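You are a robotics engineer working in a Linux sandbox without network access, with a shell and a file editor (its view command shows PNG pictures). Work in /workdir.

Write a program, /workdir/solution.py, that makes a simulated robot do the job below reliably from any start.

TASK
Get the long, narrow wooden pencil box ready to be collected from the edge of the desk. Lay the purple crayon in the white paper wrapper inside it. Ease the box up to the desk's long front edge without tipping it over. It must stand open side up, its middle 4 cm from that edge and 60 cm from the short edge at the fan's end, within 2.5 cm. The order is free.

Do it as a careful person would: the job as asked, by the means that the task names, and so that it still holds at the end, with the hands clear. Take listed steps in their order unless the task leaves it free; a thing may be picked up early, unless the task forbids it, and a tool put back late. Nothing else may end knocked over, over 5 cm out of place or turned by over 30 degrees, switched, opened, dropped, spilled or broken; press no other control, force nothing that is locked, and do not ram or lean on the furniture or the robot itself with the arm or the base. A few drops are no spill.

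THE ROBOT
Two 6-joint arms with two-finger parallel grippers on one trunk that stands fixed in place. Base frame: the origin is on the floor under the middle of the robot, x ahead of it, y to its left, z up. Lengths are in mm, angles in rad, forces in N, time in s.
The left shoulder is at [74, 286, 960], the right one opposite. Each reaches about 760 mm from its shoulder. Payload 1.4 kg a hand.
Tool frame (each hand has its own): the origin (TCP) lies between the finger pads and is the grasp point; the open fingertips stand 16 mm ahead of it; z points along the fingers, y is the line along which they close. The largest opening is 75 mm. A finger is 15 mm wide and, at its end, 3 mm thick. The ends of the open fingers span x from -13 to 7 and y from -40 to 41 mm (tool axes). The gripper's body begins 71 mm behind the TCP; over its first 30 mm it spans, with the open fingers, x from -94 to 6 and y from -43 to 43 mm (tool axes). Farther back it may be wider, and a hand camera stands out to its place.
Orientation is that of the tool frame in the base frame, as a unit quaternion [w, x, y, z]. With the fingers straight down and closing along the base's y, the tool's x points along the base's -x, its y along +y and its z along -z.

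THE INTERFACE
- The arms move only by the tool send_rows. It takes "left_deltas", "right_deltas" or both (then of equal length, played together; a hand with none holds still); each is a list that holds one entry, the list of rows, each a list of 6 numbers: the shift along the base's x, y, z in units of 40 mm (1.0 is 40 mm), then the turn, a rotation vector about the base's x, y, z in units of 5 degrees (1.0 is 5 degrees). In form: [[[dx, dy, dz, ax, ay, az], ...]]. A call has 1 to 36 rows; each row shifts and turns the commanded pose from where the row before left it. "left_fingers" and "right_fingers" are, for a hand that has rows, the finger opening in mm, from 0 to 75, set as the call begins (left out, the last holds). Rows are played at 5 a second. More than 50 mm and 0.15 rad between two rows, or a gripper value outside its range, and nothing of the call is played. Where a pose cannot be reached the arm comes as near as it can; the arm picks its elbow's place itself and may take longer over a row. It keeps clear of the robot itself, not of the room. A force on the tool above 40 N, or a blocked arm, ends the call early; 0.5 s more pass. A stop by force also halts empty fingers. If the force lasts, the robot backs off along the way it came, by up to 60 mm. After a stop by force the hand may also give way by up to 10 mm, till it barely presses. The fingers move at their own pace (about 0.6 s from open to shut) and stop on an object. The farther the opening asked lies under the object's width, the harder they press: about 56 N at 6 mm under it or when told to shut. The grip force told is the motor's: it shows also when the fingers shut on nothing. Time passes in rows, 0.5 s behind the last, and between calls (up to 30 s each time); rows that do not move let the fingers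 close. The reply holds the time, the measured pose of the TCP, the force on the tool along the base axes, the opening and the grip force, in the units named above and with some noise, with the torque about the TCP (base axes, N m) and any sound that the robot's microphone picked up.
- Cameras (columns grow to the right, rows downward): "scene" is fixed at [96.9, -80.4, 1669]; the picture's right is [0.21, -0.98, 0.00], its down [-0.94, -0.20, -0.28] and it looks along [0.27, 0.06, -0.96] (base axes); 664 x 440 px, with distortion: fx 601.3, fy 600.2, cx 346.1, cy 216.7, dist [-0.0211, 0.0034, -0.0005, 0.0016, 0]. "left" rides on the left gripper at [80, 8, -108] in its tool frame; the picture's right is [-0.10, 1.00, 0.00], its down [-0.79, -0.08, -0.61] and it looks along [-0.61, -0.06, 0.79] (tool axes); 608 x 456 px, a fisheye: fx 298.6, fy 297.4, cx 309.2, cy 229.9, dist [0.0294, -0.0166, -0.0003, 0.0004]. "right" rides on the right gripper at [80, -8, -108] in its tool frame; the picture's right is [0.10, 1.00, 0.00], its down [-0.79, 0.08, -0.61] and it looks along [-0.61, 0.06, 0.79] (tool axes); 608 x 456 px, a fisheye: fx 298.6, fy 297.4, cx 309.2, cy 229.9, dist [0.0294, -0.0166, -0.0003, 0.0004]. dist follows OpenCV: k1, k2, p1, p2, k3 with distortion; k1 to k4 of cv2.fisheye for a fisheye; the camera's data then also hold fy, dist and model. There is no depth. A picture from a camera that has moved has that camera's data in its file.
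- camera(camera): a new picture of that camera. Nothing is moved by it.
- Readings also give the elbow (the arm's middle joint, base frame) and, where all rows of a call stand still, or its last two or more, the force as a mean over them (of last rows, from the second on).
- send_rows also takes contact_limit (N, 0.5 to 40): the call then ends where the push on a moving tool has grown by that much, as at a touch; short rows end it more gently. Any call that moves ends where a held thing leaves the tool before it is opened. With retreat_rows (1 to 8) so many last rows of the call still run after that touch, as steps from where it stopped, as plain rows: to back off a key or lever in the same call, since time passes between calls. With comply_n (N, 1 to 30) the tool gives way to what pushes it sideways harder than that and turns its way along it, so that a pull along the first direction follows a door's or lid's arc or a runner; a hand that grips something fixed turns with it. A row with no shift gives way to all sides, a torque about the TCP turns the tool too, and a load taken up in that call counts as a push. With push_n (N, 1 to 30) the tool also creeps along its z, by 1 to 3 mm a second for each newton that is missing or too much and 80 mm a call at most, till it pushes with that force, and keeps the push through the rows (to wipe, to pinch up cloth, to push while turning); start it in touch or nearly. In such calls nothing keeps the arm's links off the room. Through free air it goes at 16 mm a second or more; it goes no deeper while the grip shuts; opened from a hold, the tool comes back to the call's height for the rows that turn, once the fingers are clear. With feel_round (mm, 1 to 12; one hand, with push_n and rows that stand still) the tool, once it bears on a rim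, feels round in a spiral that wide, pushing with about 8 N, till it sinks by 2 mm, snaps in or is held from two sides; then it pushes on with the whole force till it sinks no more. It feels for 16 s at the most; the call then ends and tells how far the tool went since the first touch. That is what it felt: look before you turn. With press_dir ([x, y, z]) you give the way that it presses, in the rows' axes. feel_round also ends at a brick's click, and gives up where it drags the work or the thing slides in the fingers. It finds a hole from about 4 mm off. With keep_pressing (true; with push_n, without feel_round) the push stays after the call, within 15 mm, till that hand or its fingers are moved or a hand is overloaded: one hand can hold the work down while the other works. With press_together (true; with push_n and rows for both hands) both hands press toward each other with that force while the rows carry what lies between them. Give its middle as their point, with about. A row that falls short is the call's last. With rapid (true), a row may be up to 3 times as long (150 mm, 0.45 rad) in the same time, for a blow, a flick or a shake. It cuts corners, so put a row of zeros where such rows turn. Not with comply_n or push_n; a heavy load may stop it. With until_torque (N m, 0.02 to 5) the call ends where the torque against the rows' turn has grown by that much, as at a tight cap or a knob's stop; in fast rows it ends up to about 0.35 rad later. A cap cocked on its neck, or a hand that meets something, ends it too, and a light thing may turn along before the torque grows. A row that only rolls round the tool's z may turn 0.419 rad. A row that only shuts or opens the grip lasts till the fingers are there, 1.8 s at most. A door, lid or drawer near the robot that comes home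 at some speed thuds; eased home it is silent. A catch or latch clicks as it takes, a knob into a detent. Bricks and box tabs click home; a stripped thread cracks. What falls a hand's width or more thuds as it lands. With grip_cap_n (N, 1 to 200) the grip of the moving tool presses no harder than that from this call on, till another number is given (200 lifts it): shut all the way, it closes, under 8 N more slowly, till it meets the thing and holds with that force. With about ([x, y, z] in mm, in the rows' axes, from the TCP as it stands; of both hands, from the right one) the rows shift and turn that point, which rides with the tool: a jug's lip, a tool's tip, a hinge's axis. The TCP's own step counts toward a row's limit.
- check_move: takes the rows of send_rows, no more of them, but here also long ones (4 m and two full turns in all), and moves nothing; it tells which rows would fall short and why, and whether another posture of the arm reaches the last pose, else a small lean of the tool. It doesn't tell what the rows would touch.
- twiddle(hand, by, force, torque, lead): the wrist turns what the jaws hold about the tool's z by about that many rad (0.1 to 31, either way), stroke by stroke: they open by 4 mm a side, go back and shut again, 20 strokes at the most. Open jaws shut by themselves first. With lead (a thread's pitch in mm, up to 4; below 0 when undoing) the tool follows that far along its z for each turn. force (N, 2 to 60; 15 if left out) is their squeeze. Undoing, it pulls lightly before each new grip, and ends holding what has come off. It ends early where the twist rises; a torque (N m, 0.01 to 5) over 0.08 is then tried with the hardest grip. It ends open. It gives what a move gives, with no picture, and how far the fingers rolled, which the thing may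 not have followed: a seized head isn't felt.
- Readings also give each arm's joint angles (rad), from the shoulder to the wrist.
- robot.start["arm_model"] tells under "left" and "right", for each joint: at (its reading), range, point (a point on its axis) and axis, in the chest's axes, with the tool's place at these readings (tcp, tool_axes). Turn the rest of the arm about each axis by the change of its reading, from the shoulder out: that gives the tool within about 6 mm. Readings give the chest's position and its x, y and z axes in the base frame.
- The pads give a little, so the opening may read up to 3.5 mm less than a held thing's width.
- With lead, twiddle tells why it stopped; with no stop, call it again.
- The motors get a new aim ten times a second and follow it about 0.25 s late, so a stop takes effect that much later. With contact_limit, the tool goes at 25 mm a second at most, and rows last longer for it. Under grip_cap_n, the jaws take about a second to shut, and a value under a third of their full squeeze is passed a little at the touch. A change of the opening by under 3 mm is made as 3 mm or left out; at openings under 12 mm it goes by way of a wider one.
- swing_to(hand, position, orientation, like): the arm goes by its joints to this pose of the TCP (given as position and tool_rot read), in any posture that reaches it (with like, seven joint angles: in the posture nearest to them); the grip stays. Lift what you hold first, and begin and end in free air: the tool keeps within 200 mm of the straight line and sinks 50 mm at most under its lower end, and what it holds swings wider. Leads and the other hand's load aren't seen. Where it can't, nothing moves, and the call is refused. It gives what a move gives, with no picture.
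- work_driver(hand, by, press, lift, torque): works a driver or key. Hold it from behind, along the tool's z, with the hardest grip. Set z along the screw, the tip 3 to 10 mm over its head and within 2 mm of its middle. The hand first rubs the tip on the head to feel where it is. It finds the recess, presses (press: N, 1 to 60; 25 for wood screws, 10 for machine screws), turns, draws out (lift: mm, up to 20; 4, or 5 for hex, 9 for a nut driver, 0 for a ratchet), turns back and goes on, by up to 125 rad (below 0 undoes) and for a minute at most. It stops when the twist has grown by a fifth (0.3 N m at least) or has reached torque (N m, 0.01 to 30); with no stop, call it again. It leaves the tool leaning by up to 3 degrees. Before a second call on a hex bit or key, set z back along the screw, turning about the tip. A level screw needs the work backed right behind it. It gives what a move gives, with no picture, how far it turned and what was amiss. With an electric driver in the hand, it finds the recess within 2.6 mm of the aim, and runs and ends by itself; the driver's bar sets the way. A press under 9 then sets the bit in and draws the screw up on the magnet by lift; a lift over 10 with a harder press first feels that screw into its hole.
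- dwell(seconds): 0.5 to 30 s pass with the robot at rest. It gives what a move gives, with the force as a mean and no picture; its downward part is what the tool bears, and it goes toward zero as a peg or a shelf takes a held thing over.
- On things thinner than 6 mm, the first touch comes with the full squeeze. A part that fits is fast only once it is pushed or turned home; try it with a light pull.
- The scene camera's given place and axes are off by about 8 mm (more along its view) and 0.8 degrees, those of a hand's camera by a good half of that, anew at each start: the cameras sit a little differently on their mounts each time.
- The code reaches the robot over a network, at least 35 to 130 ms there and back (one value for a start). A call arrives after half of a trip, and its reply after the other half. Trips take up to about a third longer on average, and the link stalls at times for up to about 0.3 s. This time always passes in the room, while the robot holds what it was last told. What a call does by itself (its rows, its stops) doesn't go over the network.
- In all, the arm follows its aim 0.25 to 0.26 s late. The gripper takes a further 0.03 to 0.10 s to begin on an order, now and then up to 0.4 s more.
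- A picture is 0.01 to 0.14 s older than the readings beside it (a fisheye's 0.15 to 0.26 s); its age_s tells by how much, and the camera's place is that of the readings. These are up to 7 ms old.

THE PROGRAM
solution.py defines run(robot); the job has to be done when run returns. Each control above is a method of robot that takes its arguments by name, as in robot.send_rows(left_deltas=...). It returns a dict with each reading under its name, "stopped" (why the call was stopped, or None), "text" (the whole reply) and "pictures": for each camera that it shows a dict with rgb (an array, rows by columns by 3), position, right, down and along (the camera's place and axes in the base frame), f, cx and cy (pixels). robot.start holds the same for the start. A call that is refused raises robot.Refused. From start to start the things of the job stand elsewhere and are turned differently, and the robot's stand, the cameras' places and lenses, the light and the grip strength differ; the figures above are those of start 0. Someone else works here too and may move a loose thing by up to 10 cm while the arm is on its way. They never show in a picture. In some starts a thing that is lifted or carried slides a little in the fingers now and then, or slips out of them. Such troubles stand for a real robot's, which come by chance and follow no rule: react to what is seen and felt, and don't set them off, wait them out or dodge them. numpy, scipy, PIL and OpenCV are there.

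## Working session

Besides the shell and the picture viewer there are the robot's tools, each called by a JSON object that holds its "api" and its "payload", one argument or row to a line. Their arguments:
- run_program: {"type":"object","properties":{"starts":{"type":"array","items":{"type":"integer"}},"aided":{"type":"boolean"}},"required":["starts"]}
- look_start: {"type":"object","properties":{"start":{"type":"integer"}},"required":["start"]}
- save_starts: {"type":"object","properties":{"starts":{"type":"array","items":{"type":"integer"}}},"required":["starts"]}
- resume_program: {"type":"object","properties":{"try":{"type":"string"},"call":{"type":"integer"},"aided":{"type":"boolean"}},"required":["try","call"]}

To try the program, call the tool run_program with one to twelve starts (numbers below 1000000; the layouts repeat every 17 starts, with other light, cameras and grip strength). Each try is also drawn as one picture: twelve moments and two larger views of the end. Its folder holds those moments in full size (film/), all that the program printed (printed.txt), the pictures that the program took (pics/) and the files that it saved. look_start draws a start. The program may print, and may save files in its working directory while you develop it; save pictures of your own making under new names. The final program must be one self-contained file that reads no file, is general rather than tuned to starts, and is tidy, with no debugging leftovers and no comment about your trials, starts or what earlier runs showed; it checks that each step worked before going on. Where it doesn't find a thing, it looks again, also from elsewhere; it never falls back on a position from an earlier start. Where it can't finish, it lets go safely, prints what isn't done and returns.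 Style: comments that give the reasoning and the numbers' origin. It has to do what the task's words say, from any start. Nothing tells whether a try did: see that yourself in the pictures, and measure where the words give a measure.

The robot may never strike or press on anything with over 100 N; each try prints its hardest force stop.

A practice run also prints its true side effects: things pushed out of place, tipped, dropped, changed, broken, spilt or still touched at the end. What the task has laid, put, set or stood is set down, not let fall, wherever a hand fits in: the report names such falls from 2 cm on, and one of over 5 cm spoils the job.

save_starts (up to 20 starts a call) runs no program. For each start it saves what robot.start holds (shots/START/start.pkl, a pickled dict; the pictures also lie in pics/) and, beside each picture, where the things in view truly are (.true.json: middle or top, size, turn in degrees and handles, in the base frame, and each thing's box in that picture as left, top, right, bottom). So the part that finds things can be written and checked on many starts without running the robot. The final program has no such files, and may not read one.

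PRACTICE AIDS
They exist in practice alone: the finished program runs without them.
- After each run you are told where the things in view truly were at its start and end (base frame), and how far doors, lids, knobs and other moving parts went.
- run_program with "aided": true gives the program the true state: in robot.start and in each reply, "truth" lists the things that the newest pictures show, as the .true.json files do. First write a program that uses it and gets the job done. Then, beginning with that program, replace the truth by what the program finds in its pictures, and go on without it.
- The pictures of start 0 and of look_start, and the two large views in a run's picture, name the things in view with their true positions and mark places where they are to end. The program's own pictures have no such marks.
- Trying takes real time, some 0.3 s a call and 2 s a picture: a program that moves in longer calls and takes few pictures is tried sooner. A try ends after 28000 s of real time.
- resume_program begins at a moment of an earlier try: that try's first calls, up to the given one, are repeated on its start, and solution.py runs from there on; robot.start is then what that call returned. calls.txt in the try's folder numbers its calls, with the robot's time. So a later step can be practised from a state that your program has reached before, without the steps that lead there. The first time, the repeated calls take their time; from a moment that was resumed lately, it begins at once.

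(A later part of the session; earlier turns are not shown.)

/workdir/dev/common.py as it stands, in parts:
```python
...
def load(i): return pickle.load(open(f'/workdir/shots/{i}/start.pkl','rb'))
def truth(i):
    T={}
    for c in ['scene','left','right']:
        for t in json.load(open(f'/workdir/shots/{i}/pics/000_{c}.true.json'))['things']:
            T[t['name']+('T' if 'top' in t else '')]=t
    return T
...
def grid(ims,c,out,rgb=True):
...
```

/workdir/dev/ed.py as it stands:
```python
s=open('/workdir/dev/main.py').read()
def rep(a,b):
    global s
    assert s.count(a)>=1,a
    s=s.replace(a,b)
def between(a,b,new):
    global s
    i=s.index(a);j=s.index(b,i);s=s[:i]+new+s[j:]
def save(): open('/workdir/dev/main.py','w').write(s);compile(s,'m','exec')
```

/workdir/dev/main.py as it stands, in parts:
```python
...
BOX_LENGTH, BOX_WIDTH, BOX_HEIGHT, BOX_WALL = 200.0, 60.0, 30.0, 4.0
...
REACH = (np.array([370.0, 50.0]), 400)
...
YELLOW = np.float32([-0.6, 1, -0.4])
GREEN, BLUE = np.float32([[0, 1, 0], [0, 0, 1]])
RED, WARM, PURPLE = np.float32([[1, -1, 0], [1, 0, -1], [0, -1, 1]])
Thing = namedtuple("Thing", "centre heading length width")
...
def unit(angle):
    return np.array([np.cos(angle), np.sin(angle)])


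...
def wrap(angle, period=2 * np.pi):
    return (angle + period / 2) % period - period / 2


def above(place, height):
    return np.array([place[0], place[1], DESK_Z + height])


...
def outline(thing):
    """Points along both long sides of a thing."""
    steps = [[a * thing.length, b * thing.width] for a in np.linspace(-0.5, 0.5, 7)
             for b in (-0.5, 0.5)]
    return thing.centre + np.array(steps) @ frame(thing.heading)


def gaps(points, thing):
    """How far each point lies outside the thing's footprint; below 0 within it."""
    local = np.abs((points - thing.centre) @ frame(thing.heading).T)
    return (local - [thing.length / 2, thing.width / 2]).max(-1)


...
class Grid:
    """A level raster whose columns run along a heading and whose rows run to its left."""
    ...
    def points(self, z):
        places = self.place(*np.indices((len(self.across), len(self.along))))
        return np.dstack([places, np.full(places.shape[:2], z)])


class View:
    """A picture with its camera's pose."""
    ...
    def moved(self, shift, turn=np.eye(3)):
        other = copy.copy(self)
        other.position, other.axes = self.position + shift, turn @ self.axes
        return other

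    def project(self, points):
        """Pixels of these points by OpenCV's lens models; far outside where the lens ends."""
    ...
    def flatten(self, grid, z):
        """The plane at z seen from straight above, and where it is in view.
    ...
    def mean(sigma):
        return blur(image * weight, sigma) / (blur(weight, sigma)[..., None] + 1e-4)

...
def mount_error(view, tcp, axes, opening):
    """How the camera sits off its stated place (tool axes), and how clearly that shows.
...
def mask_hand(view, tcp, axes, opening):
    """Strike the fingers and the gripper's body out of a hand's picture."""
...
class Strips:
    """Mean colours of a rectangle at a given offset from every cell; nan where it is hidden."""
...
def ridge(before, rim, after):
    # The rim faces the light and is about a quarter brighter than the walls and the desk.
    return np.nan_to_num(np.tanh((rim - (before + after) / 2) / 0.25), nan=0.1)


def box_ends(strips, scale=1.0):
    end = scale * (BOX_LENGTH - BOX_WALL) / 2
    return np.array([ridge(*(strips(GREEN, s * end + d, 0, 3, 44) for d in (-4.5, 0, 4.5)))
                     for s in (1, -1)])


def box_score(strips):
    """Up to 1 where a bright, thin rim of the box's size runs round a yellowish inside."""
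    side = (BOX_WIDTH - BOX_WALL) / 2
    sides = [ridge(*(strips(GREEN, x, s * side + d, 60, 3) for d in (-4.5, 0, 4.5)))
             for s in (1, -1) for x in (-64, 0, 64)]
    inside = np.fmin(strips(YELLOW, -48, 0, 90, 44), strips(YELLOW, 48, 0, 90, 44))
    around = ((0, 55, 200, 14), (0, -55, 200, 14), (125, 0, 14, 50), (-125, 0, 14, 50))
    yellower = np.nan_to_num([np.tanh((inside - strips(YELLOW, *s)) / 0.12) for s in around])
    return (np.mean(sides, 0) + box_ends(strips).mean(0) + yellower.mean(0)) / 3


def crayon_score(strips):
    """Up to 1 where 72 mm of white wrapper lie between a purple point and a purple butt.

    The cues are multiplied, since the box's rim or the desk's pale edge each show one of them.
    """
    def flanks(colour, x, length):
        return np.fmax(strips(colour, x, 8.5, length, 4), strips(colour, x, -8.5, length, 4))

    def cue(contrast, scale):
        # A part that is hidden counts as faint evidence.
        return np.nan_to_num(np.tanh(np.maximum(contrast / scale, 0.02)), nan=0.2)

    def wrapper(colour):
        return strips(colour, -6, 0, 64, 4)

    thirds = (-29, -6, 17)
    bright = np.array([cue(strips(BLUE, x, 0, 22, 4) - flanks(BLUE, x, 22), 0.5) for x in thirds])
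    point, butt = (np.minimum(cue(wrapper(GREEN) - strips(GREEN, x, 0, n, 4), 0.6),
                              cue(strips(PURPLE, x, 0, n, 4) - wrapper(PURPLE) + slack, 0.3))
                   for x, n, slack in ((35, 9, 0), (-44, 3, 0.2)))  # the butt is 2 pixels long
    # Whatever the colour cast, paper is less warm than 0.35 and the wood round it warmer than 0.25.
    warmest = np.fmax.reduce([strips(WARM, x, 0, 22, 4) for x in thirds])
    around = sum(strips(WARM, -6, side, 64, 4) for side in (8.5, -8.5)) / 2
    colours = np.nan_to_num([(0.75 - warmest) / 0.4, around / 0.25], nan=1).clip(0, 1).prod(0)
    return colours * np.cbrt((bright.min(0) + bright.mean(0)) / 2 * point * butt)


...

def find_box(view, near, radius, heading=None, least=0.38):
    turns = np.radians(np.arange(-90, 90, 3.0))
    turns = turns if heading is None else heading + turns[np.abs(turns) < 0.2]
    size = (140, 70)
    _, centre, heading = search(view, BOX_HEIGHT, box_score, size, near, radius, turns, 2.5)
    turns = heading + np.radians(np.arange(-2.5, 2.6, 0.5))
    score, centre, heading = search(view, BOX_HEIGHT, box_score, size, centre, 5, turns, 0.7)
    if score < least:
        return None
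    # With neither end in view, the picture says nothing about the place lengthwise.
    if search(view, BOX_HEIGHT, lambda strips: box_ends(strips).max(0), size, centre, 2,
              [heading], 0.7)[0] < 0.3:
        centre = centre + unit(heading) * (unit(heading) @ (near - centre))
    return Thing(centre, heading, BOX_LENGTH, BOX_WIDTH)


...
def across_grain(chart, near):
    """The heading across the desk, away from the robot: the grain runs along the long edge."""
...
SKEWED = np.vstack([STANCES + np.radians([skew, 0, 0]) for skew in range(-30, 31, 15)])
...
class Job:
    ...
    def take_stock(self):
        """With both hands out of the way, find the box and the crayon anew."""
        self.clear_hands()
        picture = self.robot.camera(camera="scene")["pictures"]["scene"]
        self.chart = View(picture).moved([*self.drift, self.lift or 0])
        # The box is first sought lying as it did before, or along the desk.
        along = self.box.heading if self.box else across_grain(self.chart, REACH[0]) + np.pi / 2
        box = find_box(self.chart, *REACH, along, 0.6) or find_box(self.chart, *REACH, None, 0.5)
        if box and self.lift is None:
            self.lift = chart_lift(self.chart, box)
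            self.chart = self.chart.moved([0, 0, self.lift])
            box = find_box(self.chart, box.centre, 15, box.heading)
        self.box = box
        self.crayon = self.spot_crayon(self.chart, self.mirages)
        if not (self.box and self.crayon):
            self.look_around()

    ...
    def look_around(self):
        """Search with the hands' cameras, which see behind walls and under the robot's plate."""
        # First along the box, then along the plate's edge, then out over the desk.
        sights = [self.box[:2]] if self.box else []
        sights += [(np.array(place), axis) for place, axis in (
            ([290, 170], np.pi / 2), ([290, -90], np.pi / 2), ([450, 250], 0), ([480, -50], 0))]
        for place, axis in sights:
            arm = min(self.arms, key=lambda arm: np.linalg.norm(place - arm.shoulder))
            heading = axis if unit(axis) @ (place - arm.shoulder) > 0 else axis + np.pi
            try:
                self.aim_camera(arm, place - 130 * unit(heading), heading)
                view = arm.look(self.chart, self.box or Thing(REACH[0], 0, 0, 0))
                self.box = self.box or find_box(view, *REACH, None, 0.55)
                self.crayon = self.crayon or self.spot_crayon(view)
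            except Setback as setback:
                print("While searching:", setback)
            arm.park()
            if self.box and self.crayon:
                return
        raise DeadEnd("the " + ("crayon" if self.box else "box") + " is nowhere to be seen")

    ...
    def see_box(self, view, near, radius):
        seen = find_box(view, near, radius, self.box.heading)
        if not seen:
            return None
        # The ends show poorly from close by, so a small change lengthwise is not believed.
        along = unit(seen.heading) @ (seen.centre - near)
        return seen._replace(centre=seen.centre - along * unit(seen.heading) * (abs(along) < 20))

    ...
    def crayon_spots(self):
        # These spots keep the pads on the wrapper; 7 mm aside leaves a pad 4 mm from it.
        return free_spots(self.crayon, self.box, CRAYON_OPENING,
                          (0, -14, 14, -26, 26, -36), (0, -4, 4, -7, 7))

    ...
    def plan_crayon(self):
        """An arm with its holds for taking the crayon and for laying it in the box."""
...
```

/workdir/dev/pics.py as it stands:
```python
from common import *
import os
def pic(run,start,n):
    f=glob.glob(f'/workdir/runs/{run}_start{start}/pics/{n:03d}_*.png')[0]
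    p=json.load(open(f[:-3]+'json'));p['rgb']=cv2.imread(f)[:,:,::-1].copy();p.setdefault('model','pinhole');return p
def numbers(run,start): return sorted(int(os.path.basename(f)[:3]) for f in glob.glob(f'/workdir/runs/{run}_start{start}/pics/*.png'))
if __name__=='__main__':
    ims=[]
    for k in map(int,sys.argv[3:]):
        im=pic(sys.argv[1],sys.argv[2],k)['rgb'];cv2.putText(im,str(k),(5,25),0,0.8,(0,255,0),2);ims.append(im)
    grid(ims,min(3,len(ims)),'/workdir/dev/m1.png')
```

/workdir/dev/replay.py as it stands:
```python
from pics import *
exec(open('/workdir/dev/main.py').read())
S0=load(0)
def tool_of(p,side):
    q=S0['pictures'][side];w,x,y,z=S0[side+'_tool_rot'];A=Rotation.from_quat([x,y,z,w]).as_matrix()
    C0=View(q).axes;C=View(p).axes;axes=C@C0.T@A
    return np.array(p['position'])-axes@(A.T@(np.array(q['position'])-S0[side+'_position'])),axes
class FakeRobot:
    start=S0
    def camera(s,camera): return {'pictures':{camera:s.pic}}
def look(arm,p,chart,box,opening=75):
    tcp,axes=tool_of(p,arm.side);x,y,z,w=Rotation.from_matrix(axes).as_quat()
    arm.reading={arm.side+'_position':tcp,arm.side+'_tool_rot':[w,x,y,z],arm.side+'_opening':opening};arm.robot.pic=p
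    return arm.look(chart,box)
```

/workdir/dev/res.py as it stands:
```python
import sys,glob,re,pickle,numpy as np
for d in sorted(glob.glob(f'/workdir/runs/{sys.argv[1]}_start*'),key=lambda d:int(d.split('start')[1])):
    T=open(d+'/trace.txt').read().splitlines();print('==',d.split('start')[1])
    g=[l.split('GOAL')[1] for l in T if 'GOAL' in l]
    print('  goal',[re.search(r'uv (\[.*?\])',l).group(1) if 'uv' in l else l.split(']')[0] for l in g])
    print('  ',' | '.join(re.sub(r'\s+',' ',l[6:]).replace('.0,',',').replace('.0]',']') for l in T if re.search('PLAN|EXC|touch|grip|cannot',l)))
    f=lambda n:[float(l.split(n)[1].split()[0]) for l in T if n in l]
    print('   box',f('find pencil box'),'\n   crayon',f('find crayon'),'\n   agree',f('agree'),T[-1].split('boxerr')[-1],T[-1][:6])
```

```bash
cd /workdir/dev; grep -n "PLAN\|find crayon\|EXC\|cannot\|touch" ../runs/018_start124/trace.txt | cut -c1-150 | head -24; python3 res.py 018 | grep -A2 "== 141" | cut -c1-500; cat > t19.py <<'E'
from common import *
exec(open('main.py').read())
class R:
    def __init__(s,i): s.start=load(i)
    def check_move(s,**k): return {}
def holds(self,arm): return self.holds(arm,[self.crayon],self.crayon_spots(),SKEWED)
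Job.crayon_holds=holds
def job(i):
    T=truth(i);c=T['crayon'];b=T['pencil box'];o=''
    for a in np.radians(np.arange(0,360,30)):
        j=Job(R(i));j.box=Thing(np.array(b['centre'][:2]),np.radians(b['yaw']),200,60)
        j.crayon=Thing(np.array(c['centre'][:2])+80*unit(a),np.radians(c['yaw']),92,8)
        if gaps(outline(j.crayon),j.box).min()<0: o+='   . ';continue
        if j.crayon.centre[0]>300 and j.crayon.centre[0]<520: o+='   + ';continue
        try: arm,take,lay=j.plan_crayon();o+=' %s%.1f'%(arm.side[0],take.cost)
        except Setback: o+=' NONE'
    return '%2d %s %4d'%(i,c['centre'][:2],c['yaw'])+o
from multiprocessing import Pool
print('\n'.join(Pool(2).map(job,range(17))))
E
python3 t19.py
```

```text
6:  4.8    find crayon 0.84 [198.8, 192.0] 124.0 vs truth [6.8, 10.0] -1.0
35: 25.0    find crayon 0.84 [187.6, 177.7] 124.0 vs truth [-4.4, -4.3] -1.0
37: 25.4 PLAN crayon left ([180.0, 10.0, -20.0], [-36.0, 0.0]) [180.0, 10.0, 0.0] [-24   0]
43: 28.2    find crayon 0.95 [186.6, 178.3] 124.0 vs truth [-5.4, -3.7] -1.0
50: 30.3    find crayon 0.95 [188.1, 178.7] 124.0 vs truth [5.1, -42.3] -2.0
58: 30.3   touch h 7.3 F[-1.9, 0.9, 5.1]
62: 30.3 EXC Setback('the grip missed')
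73: 33.7    find crayon 0.57 [177.4, 261.5] 116.0 vs truth [-0.6, -1.5] -10.0
74: 33.9    find crayon 0.06 [295.1, 71.2] 137.0 vs truth [117.1, -191.8] 11.0
80: 41.6    find crayon 0.29 [168.6, 78.6] 37.0 vs truth [-9.4, -184.4] -89.0
81: 41.9    find crayon 0.06 [299.0, 61.8] 317.0 vs truth [121.0, -201.2] 11.0
88: 50.5    find crayon 0.94 [171.0, 260.2] 125.0 vs truth [-7.0, -2.8] -1.0
91: 50.7 EXC DeadEnd('no arm reaches both the crayon and the box')
94: 54.0    find crayon 0.57 [177.4, 261.5] 116.0 vs truth [-0.6, -1.5] -10.0
95: 54.3    find crayon 0.06 [295.1, 71.2] 137.0 vs truth [117.1, -191.8] 11.0
101: 62.2    find crayon 0.28 [167.8, 78.9] 37.0 vs truth [-10.2, -184.1] -89.0
102: 62.4    find crayon 0.06 [354.8, 2.7] 136.0 vs truth [176.8, -260.3] 10.0
109: 70.8    find crayon 0.93 [172.3, 259.2] 124.0 vs truth [-5.7, -3.8] -2.0
112: 71.1 EXC DeadEnd('no arm reaches both the crayon and the box')
115: 74.2    find crayon 0.57 [177.4, 261.5] 116.0 vs truth [-0.6, -1.5] -10.0
116: 74.5    find crayon 0.06 [295.1, 71.2] 137.0 vs truth [117.1, -191.8] 11.0
122: 82.3    find crayon 0.28 [165.5, 75.9] 43.0 vs truth [-12.5, -187.1] -83.0
123: 82.6    find crayon 0.06 [299.9, 63.6] 315.0 vs truth [121.9, -199.4] 9.0
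130: 90.7    find crayon 0.93 [172.5, 258.8] 125.0 vs truth [-5.5, -4.2] -1.0
== 141
  goal ['[3.3, -6.8]', '[3.9, -4.2]', '[4.6, 1.6]', '[4.2, -9.1]']
   PLAN crayon left ([180, 10, -20], [-36, 0]) [180, 10, 0] [-24 0] |  touch h 7.5 F[-0.1, 0.2, 4.5] |  grip o 6.8 h 3.5 |  touch h 7.8 F[-0.7, -0.5, 5.6] | PLAN slide left [180, 10, 0] [0 0] |  grip o 59.8 h 9.0 |  touch h 12.1 F[2.4, -0.7, 6.2] | PLAN slide left [180, 10, 0] [0 0] |  grip o 59.8 h 9.7 |  touch h 9.9 F[-0.8, 4.4, 5.3]
 0 [310.0, 42.0] -161   +    +    +    +  r0.0 r0.3 r0.3 r0.3 r0.0   +    .    . 
 1 [354.0, 2.0]  155   .    .    .    .    +  l0.0 l0.1 l0.0   +    +    +    + 
 2 [551.0, 123.0]  116 l0.6 l0.5 l0.3 l0.2   +    +    +    .    .    .  l0.5 l0.5
 3 [281.0, 124.0]    1   +    +    +  l0.1 r1.0 r1.0 r1.0 r0.7 r0.3 l0.1   +    + 
 4 [279.0, 259.0]    4   +    +    +  l0.2 l0.3 l0.6 l0.9 l0.6 l0.3   .    +    + 
 5 [192.0, 182.0]  125 l0.0 l0.0 l0.2 l1.4 NONE NONE NONE NONE NONE l1.4 l0.5   . 
 6 [318.0, 194.0]   76   +    +    +    +  l0.0 l0.1 l0.4 r0.1 l0.0   +    +    + 
 7 [312.0, 194.0]   90   +    +    +    +  l0.0 l0.1 l0.3 l0.1 l0.0   +    .    . 
 8 [314.0, 226.0]  160   +    +    +    +  l0.2 l0.3 l0.6 l0.3 l0.2   +    +    + 
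 9 [370.0, 148.0]  120   +    +    +    +    +    +  l0.0   +    +    .    +    + 
10 [386.0, 34.0]  132   +    +    +    +    +    +    .    .    .    .    +    + 
11 [313.0, 71.0] -103   .    .    +    +  l0.0 l0.3 l0.5 l0.3 l0.0   +    +    . 
12 [277.0, 319.0]  172   +    +    +  l0.0 l0.3 l0.9 l1.2 l0.9 l0.3 l0.0   +    + 
13 [484.0, 78.0]  -50 l0.2 l0.2 l0.0   +    +    +    +    +    +    +  l0.2 l0.2
14 [361.0, 136.0]  137   +    +    +    +    +  l0.0 l0.0 l0.0   .    +    +    + 
15 [488.0, 100.0]  -50 l0.2 l0.1 l0.0   +    +    +    +    +    +    +  l0.2 l0.2
16 [303.0, 39.0]  -74   .    .    .    +  l0.0 l0.4 l0.7 l0.4 l0.0   +    +    + 
```

```bash
cd /workdir/dev; cat > t20.py <<'E'
from common import *
exec(open('main.py').read())
_s=search;LOG=[]
def search(view,h,score,size,c,rad,hs,step):
    b=_s(view,h,score,size,c,rad,hs,step)
    if step in(0.7,0.5) and rad>2: LOG.append(round(float(b[0]),2))
    return b
class R:
    def __init__(s,i): s.start=load(i)
    def camera(s,camera): return s.start
Job.clear_hands=lambda s:None
Job.look_around=lambda s:None
def job(i):
    LOG.clear();T=truth(i);j=Job(R(i));j.take_stock();o='%d L%d %s'%(i,i%17,LOG)
    if j.box:
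        e=j.box.centre-T['pencil box']['centre'][:2];o+=' box %s lift %.0f grain %.1f'%(e.round(),j.lift,np.degrees(across_grain(j.chart,j.box.centre))-T['walnut deskT']['yaw'])
    if j.crayon and 'crayon' in T: o+=' crayon %s %.0f'%((j.crayon.centre-T['crayon']['centre'][:2]-e).round(),np.degrees(wrap(j.crayon.heading-np.radians(T['crayon']['yaw']))))
    else: o+=' NO CRAYON'
    return o
from multiprocessing import Pool
print('\n'.join(Pool(2).map(job,range(int(sys.argv[1]),int(sys.argv[2])))))
E
python3 t20.py 200 220
```

```text
200 L13 [0.83, 0.84, 0.98] box [  9. -23.] lift -8 grain -2.8 crayon [-2. -2.] -1
201 L14 [0.91, 0.91, 0.54, 0.06] box [10. -7.] lift 0 grain 1.7 NO CRAYON
202 L15 [0.86, 0.86, 0.95] box [16. 13.] lift 0 grain -0.7 crayon [-1.  1.] 1
203 L16 [0.55, 0.59, 0.6, 0.98] box [-6. -6.] lift -7 grain 1.0 crayon [ 1. -1.] 0
204 L0 [0.81, 0.81, 0.94] box [-3.  6.] lift 0 grain 5.5 crayon [1. 3.] 0
205 L1 [0.86, 0.86, 0.55, 0.1] box [-2. 10.] lift 3 grain -1.2 NO CRAYON
206 L2 [0.85, 0.86, 0.72] box [-4.  8.] lift 8 grain -4.9 crayon [-0.  0.] -1
207 L3 [0.9, 0.91, 0.98] box [-8. -3.] lift -14 grain -2.0 crayon [-0.  4.] 0
208 L4 [0.84, 0.84, 0.95] box [10.  3.] lift -7 grain -2.8 crayon [1. 2.] -1
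209 L5 [0.86, 0.87, 0.84] box [18. 22.] lift -9 grain -3.8 crayon [-1.  0.] 0
210 L6 [0.72, 0.73, 0.75] box [6. 5.] lift -10 grain 3.5 crayon [-1.  1.] 0
211 L7 [0.6, 0.72, 0.72, 0.99] box [ 218. -289.] lift 0 grain -1.4 crayon [-203.  283.] 0
212 L8 [0.84, 0.85, 0.95] box [-13.  -4.] lift -5 grain -3.0 crayon [3. 2.] -1
213 L9 [0.85, 0.85, 0.95] box [  1. -16.] lift 0 grain -3.3 crayon [ 0. -2.] -1
214 L10 [0.92, 0.92, 0.94] box [ 1. 10.] lift 0 grain -4.4 crayon [ 1. -0.] 0
215 L11 [0.95, 0.95, 0.93] box [10. -1.] lift -7 grain 4.4 crayon [-1. -2.] 2
216 L12 [0.88, 0.89, 0.97] box [11. 20.] lift 11 grain 0.8 crayon [-1.  0.] 1
217 L13 [0.81, 0.81, 0.89] box [ 1. -3.] lift -4 grain -1.4 crayon [ 0. -0.] 0
218 L14 [0.86, 0.86, 0.88] box [-15.   1.] lift 5 grain 2.4 crayon [1. 1.] -1
219 L15 [0.88, 0.88, 0.98] box [-13.   4.] lift 8 grain -2.7 crayon [ 0. -2.] 1
```

```bash
cd /workdir/dev; cat > t21.py <<'E'
from common import *
exec(open('main.py').read())
ims=[]
for i in map(int,sys.argv[1:]):
    p=load(i)['pictures']['scene'];v=View(p);im=p['rgb'].copy()
    b=find_box(v,*REACH,None,0.3)
    for q in v.project(np.array([above(x,30) for x in outline(b)])): cv2.circle(im,tuple(q.astype(int).tolist()),1,(0,255,0),-1)
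    ims.append(im)
grid(ims,3,'m1.png')
E
python3 t21.py 211 203 201
```

```text
(no output)
```

View /workdir/dev/m1.png

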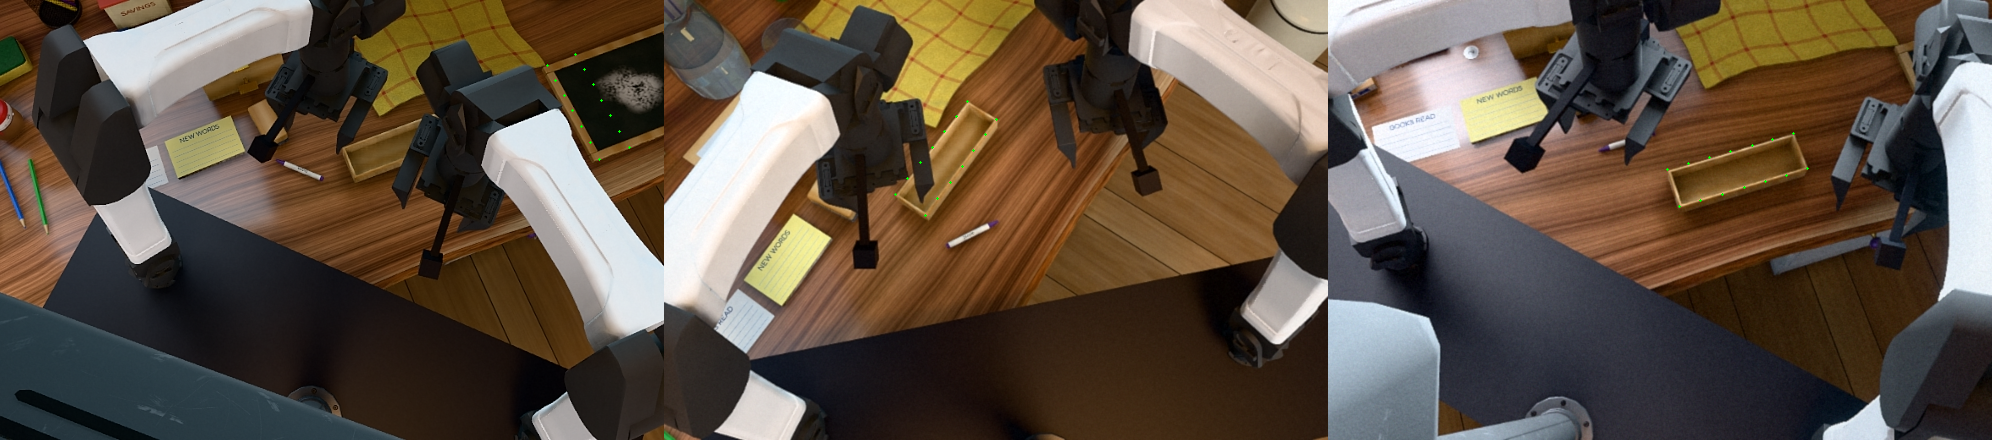

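```bash
cd /workdir/dev; cat > t22.py <<'E'
from replay import *
S=[];seen=set()
for s in pickle.load(open('scenes.pkl','rb')):
    k=(s['name'].split(':')[0].split('_')[-1],s['crayon']['centre'][2]>766 and s['name'])
    if not s['name'].startswith('shot') and k not in seen: seen.add(k);S.append(s)
for i in range(200,220): S.append(dict(name='shot%d'%i,pic=load(i)['pictures']['scene'],box=truth(i)['pencil box']))
old=box_score
def new(strips):
    warm=np.fmin(strips(WARM,-48,0,90,44),strips(WARM,48,0,90,44))
    return old(strips)*np.nan_to_num(warm/0.5,nan=1).clip(0,1)
def job(s):
    v=View(s['pic']);c=np.array(s['box']['centre'][:2]);h=np.radians(s['box']['yaw']);o=[]
    b=find_box(v,c,40,h,0);g=Grid(b.centre,b.heading,120,50,1);st=Strips(*v.flatten(g,790),1);w=np.fmin(st(WARM,-48,0,90,44),st(WARM,48,0,90,44))[50,120]
    for f in (old,new):
        t=search(v,30,f,(140,70),b.centre,3,[b.heading],0.7)[0];best=(-1,)
        for hd in np.radians(np.arange(-90,90,3.)):
            grid=Grid(REACH[0],hd,540,470,2.5);sc=f(Strips(*v.flatten(grid,790),2.5));P=grid.points(0)[...,:2]
            sc[(np.linalg.norm(P-REACH[0],axis=2)>400)|(np.linalg.norm(P-b.centre,axis=2)<150)]=-1
            i=np.unravel_index(sc.argmax(),sc.shape)
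            if sc[i]>best[0]: best=(sc[i],P[i],hd)
        fl=search(v,30,f,(140,70),best[1],5,best[2]+np.radians(np.arange(-2.5,2.6,.5)),0.7)[0]
        o+=[t,fl]
    return [w]+o
from multiprocessing import Pool
R=np.array(Pool(2).map(job,S));np.set_printoptions(precision=2,suppress=True,linewidth=200)
print(len(R),'warm',np.sort(R[:,0])[:8]);print('true old',np.sort(R[:,1])[:10]);print('false old',np.sort(R[:,2])[-10:]);print('true new',np.sort(R[:,3])[:10]);print('false new',np.sort(R[:,4])[-10:]);print([S[i]['name'] for i in np.argsort(R[:,3])[:8]])
E
time python3 t22.py
```

```text
86 warm [0.37 0.56 0.57 0.6  0.64 0.64 0.65 0.66]
true old [0.56 0.59 0.64 0.67 0.68 0.69 0.71 0.72 0.72 0.72]
false old [0.61 0.61 0.61 0.61 0.61 0.63 0.63 0.64 0.64 0.72]
true new [0.42 0.59 0.64 0.67 0.68 0.69 0.71 0.72 0.72 0.72]
false new [0.57 0.59 0.59 0.6  0.61 0.61 0.61 0.61 0.61 0.63]
['shot211', 'shot203', '016_start15:13', '016_start15:10', '016_start15:0', '016_start7:13', '008_start9:13', '015_start39:14']
real	4m58.572s
user	9m39.334s
sys	0m1.856s
```

```bash
cd /workdir/dev; cat > t23.py <<'E'
from replay import *
S=[];seen=set()
for s in pickle.load(open('scenes.pkl','rb')):
    k=(s['name'].split(':')[0].split('_')[-1],s['crayon']['centre'][2]>766 and s['name'])
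    if not s['name'].startswith('shot') and k not in seen: seen.add(k);S.append(s)
for i in range(200,220): S.append(dict(name='shot%d'%i,pic=load(i)['pictures']['scene'],box=truth(i)['pencil box']))
def job(s):
    v=View(s['pic']);c=np.array(s['box']['centre'][:2]);h=np.radians(s['box']['yaw'])
    b=find_box(v,c,40,h,0);C=[]
    for hd in np.radians(np.arange(-90,90,3.)):
        grid=Grid(REACH[0],hd,540,470,2.5);sc=box_score(Strips(*v.flatten(grid,790),2.5));P=grid.points(0)[...,:2]
        sc[(np.linalg.norm(P-REACH[0],axis=2)>400)|(np.linalg.norm(P-b.centre,axis=2)<30)]=-1
        mx=cv2.dilate(sc.astype(np.float32),np.ones((15,15),np.uint8))
        C+=[(sc[r,k],P[r,k],hd) for r,k in np.argwhere((sc>=mx-1e-6)&(sc>0.3))]
    C.sort(key=lambda a:-a[0]);K=[]
    for k in C:
        if len(K)<8 and all(np.linalg.norm(k[1]-j[1])>40 for j in K): K.append(k)
    K=[search(v,30,box_score,(140,70),k[1],5,k[2]+np.radians(np.arange(-2.5,2.6,.5)),0.7) for k in K]
    K.insert(0,search(v,30,box_score,(140,70),b.centre,2,[b.heading],0.7))
    out=[]
    for i,k in enumerate(K):
        im,fr=v.flatten(Grid(k[1],k[2],150,80,0.7),790);out.append(dict(name=s['name'],true=i==0,score=k[0],im=im.astype(np.float16),free=fr,dist=np.linalg.norm(k[1]-b.centre)))
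    return out
from multiprocessing import Pool
R=sum(Pool(2).map(job,S),[]);pickle.dump(R,open('boxc.pkl','wb'))
T=sorted([r for r in R if r['true']],key=lambda r:r['score'])[:8];F=sorted([r for r in R if not r['true'] and r['dist']>100],key=lambda r:-r['score'])[:24:3]
ims=[]
for r in T+F:
    im=np.ascontiguousarray(np.exp(r['im'].astype(np.float32))-10);cv2.putText(im,'%s %.2f'%(r['name'],r['score']),(5,15),0,0.5,(0,255,0),1);ims.append(im)
grid(ims,4,'m1.png')
E
time python3 t23.py
```

```text
real	4m14.398s
user	8m6.395s
sys	0m5.397s
```

View /workdir/dev/m1.png

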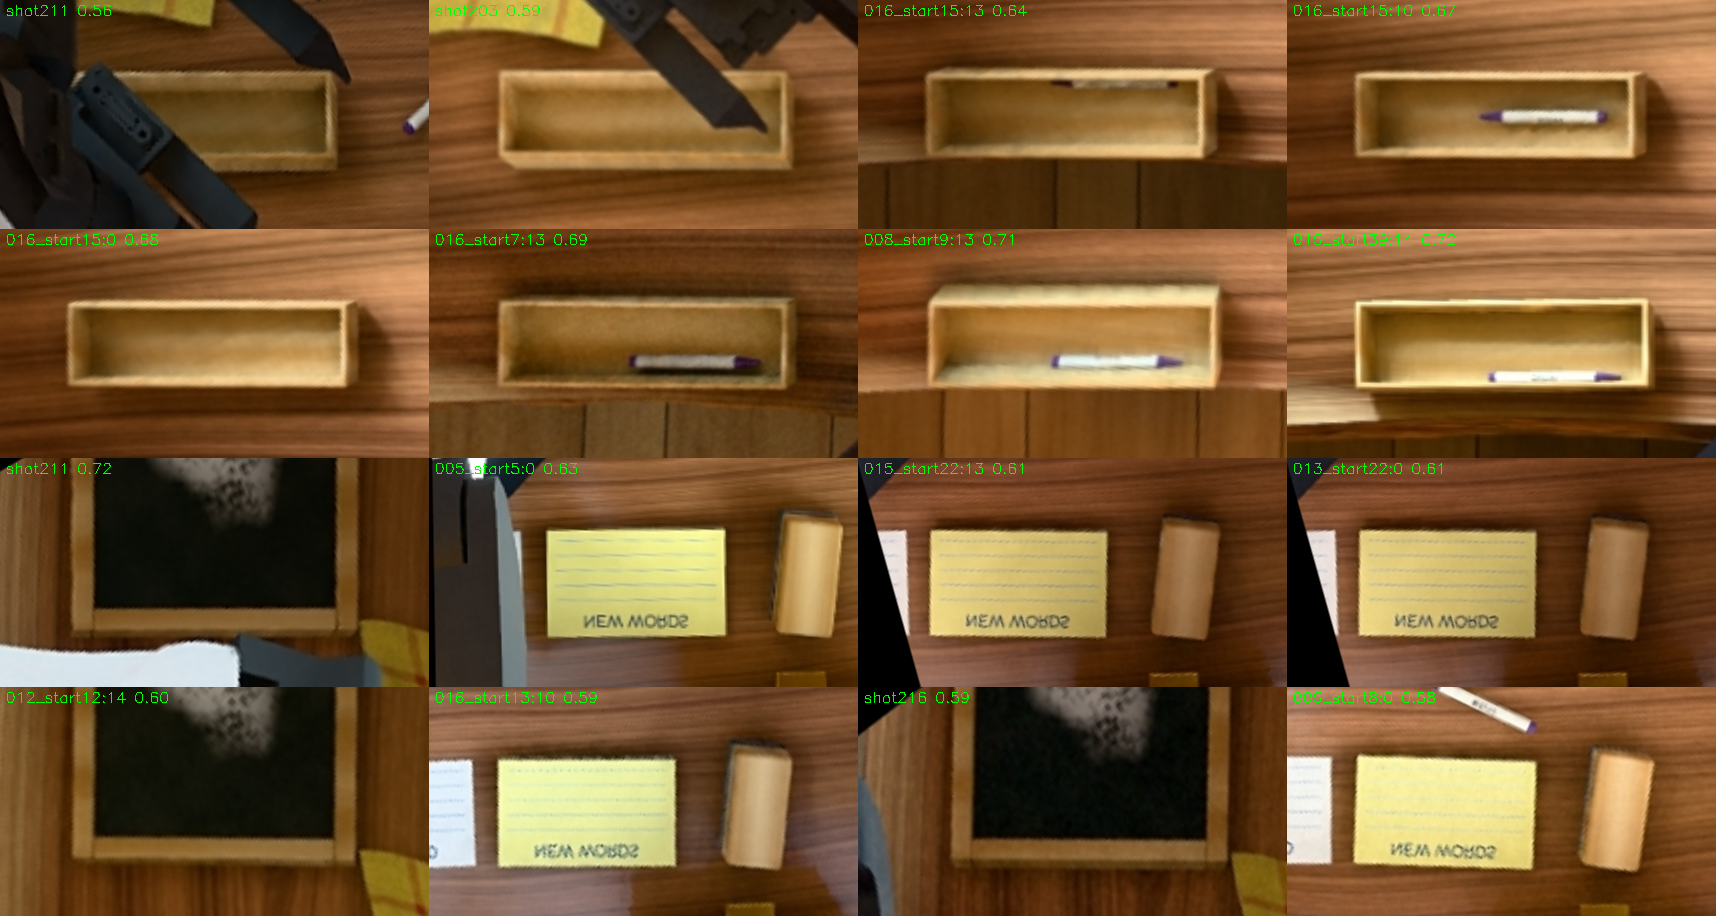

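```bash
cd /workdir/dev; cat > t24.py <<'E'
from replay import *
np.set_printoptions(precision=2,suppress=True,linewidth=220)
R=pickle.load(open('boxc.pkl','rb'))
def feats(st,r,c):
    xs=np.arange(-75,76,25)
    y=np.array([st(YELLOW,x,0,24,40)[r,c] for x in xs]);w=np.array([st(WARM,x,0,24,40)[r,c] for x in xs])
    return np.nanmax(y)-np.nanmin(y),np.nanmean(w)
for r in R:
    st=Strips(r['im'].astype(np.float32),r['free'],0.7);H,W=r['free'].shape;r['f']=feats(st,H//2,W//2)
T=[r for r in R if r['true']];F=[r for r in R if not r['true'] and r['dist']>100]
print('true spread',np.sort([r['f'][0] for r in T])[-12:]);print('true warm',np.sort([r['f'][1] for r in T])[:8])
fac=lambda f:np.clip((0.3-f[0])/0.15,0,1)*np.clip(f[1]/0.4,0,1)
F.sort(key=lambda r:-r['score']*fac(r['f']))
print([(r['name'],round(float(r['score']*fac(r['f'])),2),np.round(r['f'],2).tolist()) for r in F[:10]])
print('near',np.sort([r['score']*fac(r['f']) for r in R if not r['true'] and r['dist']<=100])[-8:])
# hand views
import os
def job(f):
    out=[]
    for e in pickle.load(open(f,'rb')):
        if e['cam']=='scene' or 'pencil box' not in e['truth']: continue
        b=e['truth']['pencil box'];v=View(e['pic']);side=e['cam'];rd=e['read']
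        if np.linalg.norm(np.array(rd[side+'_position'][:2])-b['centre'][:2])>80 or v.height>260: continue
        tcp,axes=tool_of(e['pic'],side);op=rd[side+'_opening']
        if op>70: v=v.moved(axes@mount_error(v,tcp,axes,op)[0])
        mask_hand(v,tcp,axes,op)
        bx=find_box(v,np.array(b['centre'][:2]),40,np.radians(b['yaw']),0.2)
        if bx: out.append(feats(Strips(*v.flatten(Grid(bx.centre,bx.heading,120,50,1),790),1),50,120))
    return out
from multiprocessing import Pool
Hn=np.array(sum(Pool(2).map(job,glob.glob('../runs/01[5-8]*/log.pkl')),[]))
print(len(Hn),'hand spread',np.sort(Hn[:,0])[-12:],'warm',np.sort(Hn[:,1])[:8])
E
time python3 t24.py
```

```text
true spread [0.13 0.14 0.14 0.14 0.14 0.15 0.15 0.15 0.16 0.16 0.17 0.19]
true warm [0.58 0.6  0.63 0.63 0.65 0.71 0.73 0.76]
[('005_start5:0', 0.63, [0.05999999865889549, 0.7300000190734863]), ('015_start22:17', 0.61, [0.12999999523162842, 0.7699999809265137]), ('015_start22:13', 0.61, [0.12999999523162842, 0.7699999809265137]), ('012_start12:11', 0.61, [0.03999999910593033, 0.44999998807907104]), ('015_start22:10', 0.61, [0.12999999523162842, 0.7699999809265137]), ('013_start22:0', 0.61, [0.12999999523162842, 0.7699999809265137]), ('012_start12:0', 0.6, [0.03999999910593033, 0.46000000834465027]), ('012_start12:14', 0.6, [0.03999999910593033, 0.46000000834465027]), ('shot214', 0.59, [0.05000000074505806, 0.699999988079071]), ('012_start12:14', 0.59, [0.10000000149011612, 0.75])]
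near [0.57 0.58 0.58 0.59 0.59 0.61 0.63 0.73]
59 hand spread [0.14 0.14 0.16 0.16 0.16 0.17 0.17 0.17 0.18 0.19 0.19 0.22] warm [0.72 0.76 0.78 0.79 0.8  0.8  0.82 0.82]
real	0m21.683s
user	0m33.134s
sys	0m1.294s
```

```bash
cd /workdir/dev; sed -n '1,/^print(.near/p' t24.py | grep -v "^print" > t25.py; cat >> t25.py <<'E'
ims=[]
for r in F[:40:5]:
    im=np.ascontiguousarray(np.exp(r['im'].astype(np.float32))-10);cv2.putText(im,'%s %.2f'%(r['name'],r['score']),(5,15),0,0.5,(0,255,0),1);cv2.rectangle(im,(72,72),(357,157),(0,255,0));ims.append(im)
    st=Strips(r['im'].astype(np.float32),r['free'],0.7);print(np.array([st(YELLOW,x,0,24,40)[114,214] for x in range(-75,76,25)]))
grid(ims,4,'m1.png')
E
python3 t25.py
```

```text
[0.13 0.18 0.18 0.18 0.18 0.19 0.15]
[ 0.11  0.12  0.12  0.13  0.09  0.04 -0.01]
[0.13 0.13 0.14 0.14 0.13 0.06 0.02]
[0.01 0.15 0.16 0.16 0.16 0.17 0.11]
[0.21 0.25 0.25 0.21 0.27 0.24 0.3 ]
[0.25 0.25 0.24 0.24 0.25 0.25 0.24]
[ 0.15  0.16  0.16  0.16  0.05 -0.01  0.02]
[0.36 0.39 0.39 0.35 0.4  0.36 0.4 ]
```

View /workdir/dev/m1.png

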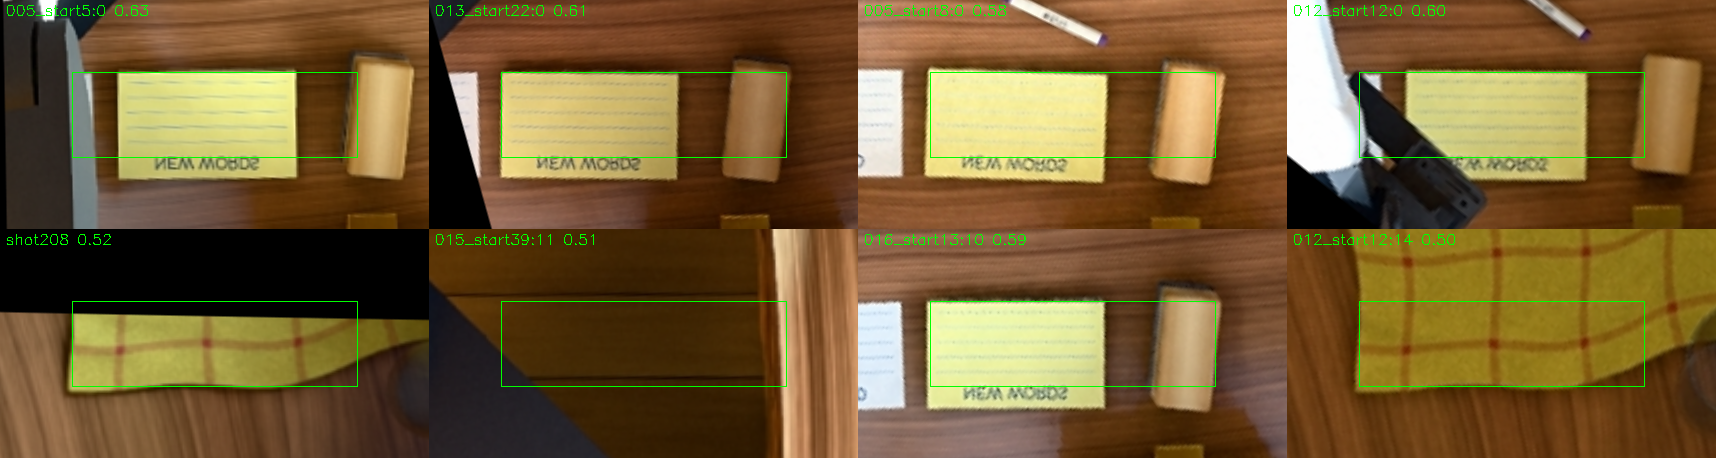

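```bash
cd /workdir/dev; cat > t26.py <<'E'
from replay import *
np.set_printoptions(precision=2,suppress=True,linewidth=220)
R=[r for r in pickle.load(open('boxc.pkl','rb')) if r['true'] or (r['dist']>100 and r['score']>0.42)]
def variants(strips):
    side = (BOX_WIDTH - BOX_WALL) / 2
    sides = np.array([ridge(*(strips(GREEN, x, s * side + d, 60, 3) for d in (-4.5, 0, 4.5))) for s in (1, -1) for x in (-64, 0, 64)])
    ends=box_ends(strips)
    inside = np.fmin(strips(YELLOW, -48, 0, 90, 44), strips(YELLOW, 48, 0, 90, 44))
    around = ((0, 55, 200, 14), (0, -55, 200, 14), (125, 0, 14, 50), (-125, 0, 14, 50))
    yel = np.nan_to_num([np.tanh((inside - strips(YELLOW, *s)) / 0.12) for s in around])
    old=(sides.mean(0)+ends.mean(0)+yel.mean(0))/3
    rim=np.concatenate([sides,ends]);srt=np.sort(rim,0)
    warm=np.nan_to_num(np.fmin(strips(WARM, -48, 0, 90, 44), strips(WARM, 48, 0, 90, 44))/0.4,nan=1).clip(0,1)
    # rim against the wood 14 mm farther out, in 8 pieces
    out=np.array([np.nan_to_num(np.tanh((strips(GREEN,x,s*side,44,3)-strips(GREEN,x,s*(side+18),44,5))/0.25),nan=0.3) for s in (1,-1) for x in (-72,-24,24,72)])
    so=np.sort(out,0)
    g=np.array([strips(GREEN,x,0,24,40) for x in range(-75,76,25)]);jump=np.nan_to_num(np.abs(np.diff(g,axis=0))).max(0)
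    return dict(old=old,rim=rim.mean(0),low4=srt[:4].mean(0),low2=srt[:2].mean(0),sides=sides.mean(0),out=out.mean(0),out2=so[:2].mean(0),
      a=warm*(srt[:4].mean(0)+rim.mean(0)+yel.mean(0))/3,b=warm*(2*srt[:4].mean(0)+yel.mean(0))/3,c=warm*(old*3+so[:3].mean(0))/4,
      jump=old*warm*((0.7-jump)/0.35).clip(0,1),geo=warm*np.exp(np.log(rim.clip(0.03)).mean(0)))
def job(r):
    V=variants(Strips(r['im'].astype(np.float32),r['free'],0.7));return {k:v[114-5:114+6,214-5:214+6].max() for k,v in V.items()}
from multiprocessing import Pool
O=Pool(2).map(job,R);t=np.array([r['true'] and r['name'] not in('shot211','shot203') for r in R]);f=np.array([not r['true'] for r in R])
for k in O[0]:
    v=np.array([o[k] for o in O]);print('%6s'%k,np.sort(v[t])[:7],np.sort(v[f])[::-1][:40:6])
E
time python3 t26.py
```

```text
   old [0.64 0.67 0.68 0.69 0.71 0.72 0.72] [0.72 0.61 0.6  0.59 0.57 0.54 0.54]
   rim [0.76 0.82 0.84 0.85 0.85 0.86 0.86] [0.63 0.57 0.56 0.56 0.55 0.55 0.54]
  low4 [0.6  0.71 0.71 0.72 0.73 0.73 0.76] [0.44 0.39 0.36 0.3  0.26 0.23 0.21]
  low2 [0.4  0.46 0.47 0.48 0.54 0.58 0.61] [0.31 0.28 0.24 0.16 0.14 0.12 0.11]
 sides [0.79 0.81 0.82 0.82 0.83 0.84 0.84] [0.76 0.59 0.59 0.58 0.57 0.55 0.53]
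   out [0.72 0.73 0.74 0.82 0.87 0.94 0.94] [1.   0.99 0.99 0.98 0.98 0.98 0.96]
  out2 [0.38 0.4  0.44 0.56 0.58 0.78 0.8 ] [0.99 0.98 0.97 0.95 0.94 0.92 0.88]
     a [0.66 0.67 0.69 0.7  0.71 0.71 0.71] [0.53 0.45 0.44 0.43 0.42 0.41 0.41]
     b [0.63 0.65 0.66 0.66 0.67 0.68 0.68] [0.45 0.4  0.38 0.36 0.34 0.34 0.33]
     c [0.65 0.67 0.72 0.73 0.73 0.75 0.75] [0.67 0.61 0.58 0.54 0.51 0.49 0.46]
  jump [0.64 0.66 0.68 0.69 0.69 0.7  0.71] [0.61 0.53 0.51 0.5  0.49 0.49 0.48]
   geo [0.7  0.71 0.8  0.8  0.81 0.82 0.84] [0.53 0.46 0.42 0.39 0.38 0.37 0.35]
real	0m8.852s
user	0m15.704s
sys	0m0.863s
```

```bash
cd /workdir/dev; python3 - <<'E'
from ed import *
between("def box_score(strips):","def crayon_score(strips):",'''def box_cues(strips):
    """Up to 1 each: a bright rim on six pieces of side, on both ends, and a yellowish inside."""
    side = (BOX_WIDTH - BOX_WALL) / 2
    sides = [ridge(*(strips(GREEN, x, s * side + d, 60, 3) for d in (-4.5, 0, 4.5)))
             for s in (1, -1) for x in (-64, 0, 64)]
    inside = np.fmin(strips(YELLOW, -48, 0, 90, 44), strips(YELLOW, 48, 0, 90, 44))
    around = ((0, 55, 200, 14), (0, -55, 200, 14), (125, 0, 14, 50), (-125, 0, 14, 50))
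    yellower = np.nan_to_num([np.tanh((inside - strips(YELLOW, *s)) / 0.12) for s in around])
    return sides, box_ends(strips), yellower


def box_score(strips):
    """For close views, in which the fingers hide much of the box."""
    return sum(np.mean(cue, 0) for cue in box_cues(strips)) / 3


def whole_box_score(strips):
    """For far views.  All of the rim has to show: the note pad and the slate mimic parts of it."""
    sides, ends, yellower = box_cues(strips)
    rim = np.exp(np.log(np.vstack([sides, ends]).clip(0.03)).mean(0))
    return 0.85 * rim + 0.15 * yellower.mean(0)


''')
between("def find_box(view, near","    # With neither end in view",'''def find_box(view, near, radius, heading=None, score=whole_box_score, least=0.58):
    turns = np.radians(np.arange(-90, 90, 3.0))
    turns = turns if heading is None else heading + turns[np.abs(turns) < 0.2]
    size = (140, 70)
    _, centre, heading = search(view, BOX_HEIGHT, score, size, near, radius, turns, 2.5)
    turns = heading + np.radians(np.arange(-2.5, 2.6, 0.5))
    fit, centre, heading = search(view, BOX_HEIGHT, score, size, centre, 5, turns, 0.7)
    if fit < least:
        return None
''')
rep("box = find_box(self.chart, *REACH, along, 0.6) or find_box(self.chart, *REACH, None, 0.5)","box = find_box(self.chart, *REACH, along) or find_box(self.chart, *REACH)")
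rep("find_box(view, *REACH, None, 0.55)","find_box(view, *REACH)")
rep("seen = find_box(view, near, radius, self.box.heading)","seen = find_box(view, near, radius, self.box.heading, box_score, 0.38)")
save()
E
cat > t27.py <<'E'
from replay import *
S=[];seen=set()
for s in pickle.load(open('scenes.pkl','rb')):
    k=(s['name'].split(':')[0].split('_')[-1],s['crayon']['centre'][2]>766 and s['name'])
    if not s['name'].startswith('shot') and k not in seen: seen.add(k);S.append(s)
for i in range(200,220): S.append(dict(name='shot%d'%i,pic=load(i)['pictures']['scene'],box=truth(i)['pencil box']))
def job(s):
    v=View(s['pic']);c=np.array(s['box']['centre'][:2]);h=np.radians(s['box']['yaw']);f=whole_box_score
    b0=find_box(v,c,40,h,box_score,0);b=find_box(v,c,40,h,f,0)
    t=search(v,30,f,(140,70),b.centre,3,[b.heading],0.7)[0];best=(-1,);tc=0
    for hd in np.radians(np.arange(-88.5,90,3.)):
        grid=Grid(REACH[0],hd,540,470,2.5);sc=f(Strips(*v.flatten(grid,790),2.5));P=grid.points(0)[...,:2];d=np.linalg.norm(P-b.centre,axis=2)
        tc=max(tc,sc[d<6].max());sc[(np.linalg.norm(P-REACH[0],axis=2)>400)|(d<20)]=-1
        i=np.unravel_index(sc.argmax(),sc.shape)
        if sc[i]>best[0]: best=(sc[i],P[i],hd,d[i])
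    fl=search(v,30,f,(140,70),best[1],5,best[2]+np.radians(np.arange(-2.5,2.6,.5)),0.7)[0]
    return t,tc,fl,best[0],best[3],np.linalg.norm(b.centre-b0.centre)
from multiprocessing import Pool
R=np.array(Pool(2).map(job,S));np.set_printoptions(precision=2,suppress=True,linewidth=200)
print('true',np.sort(R[:,0])[:10]);print('coarse',np.sort(R[:,1])[:10]);k=np.argsort(-R[:,2])[:12];print('false',R[k,2],R[k,4]);print('margin coarse',np.sort(R[:,1]-R[:,3])[:10]);print('far false',np.sort(R[R[:,4]>100,2])[-6:]);print('diff',np.sort(R[:,5])[-6:]);print([S[i]['name'] for i in np.argsort(R[:,0])[:8]])
E
time python3 t27.py
```

```text
true [0.4  0.66 0.71 0.72 0.77 0.77 0.78 0.78 0.78 0.79]
coarse [0.37 0.53 0.6  0.6  0.61 0.63 0.63 0.63 0.64 0.67]
false [0.63 0.61 0.61 0.59 0.59 0.58 0.55 0.55 0.55 0.55 0.54 0.54] [20.02 20.72 30.94 23.69 26.62 22.52 40.72 21.1  25.4  37.3  36.36 43.49]
margin coarse [0.01 0.11 0.12 0.13 0.16 0.18 0.18 0.2  0.2  0.2 ]
far false [0.37]
diff [0.83 0.83 0.99 0.99 1.41 9.35]
['shot211', 'shot203', 'shot210', 'shot208', '016_start15:10', '005_start2:0', '016_start15:0', '016_start15:13']
real	2m53.998s
user	5m20.911s
sys	0m20.610s
```

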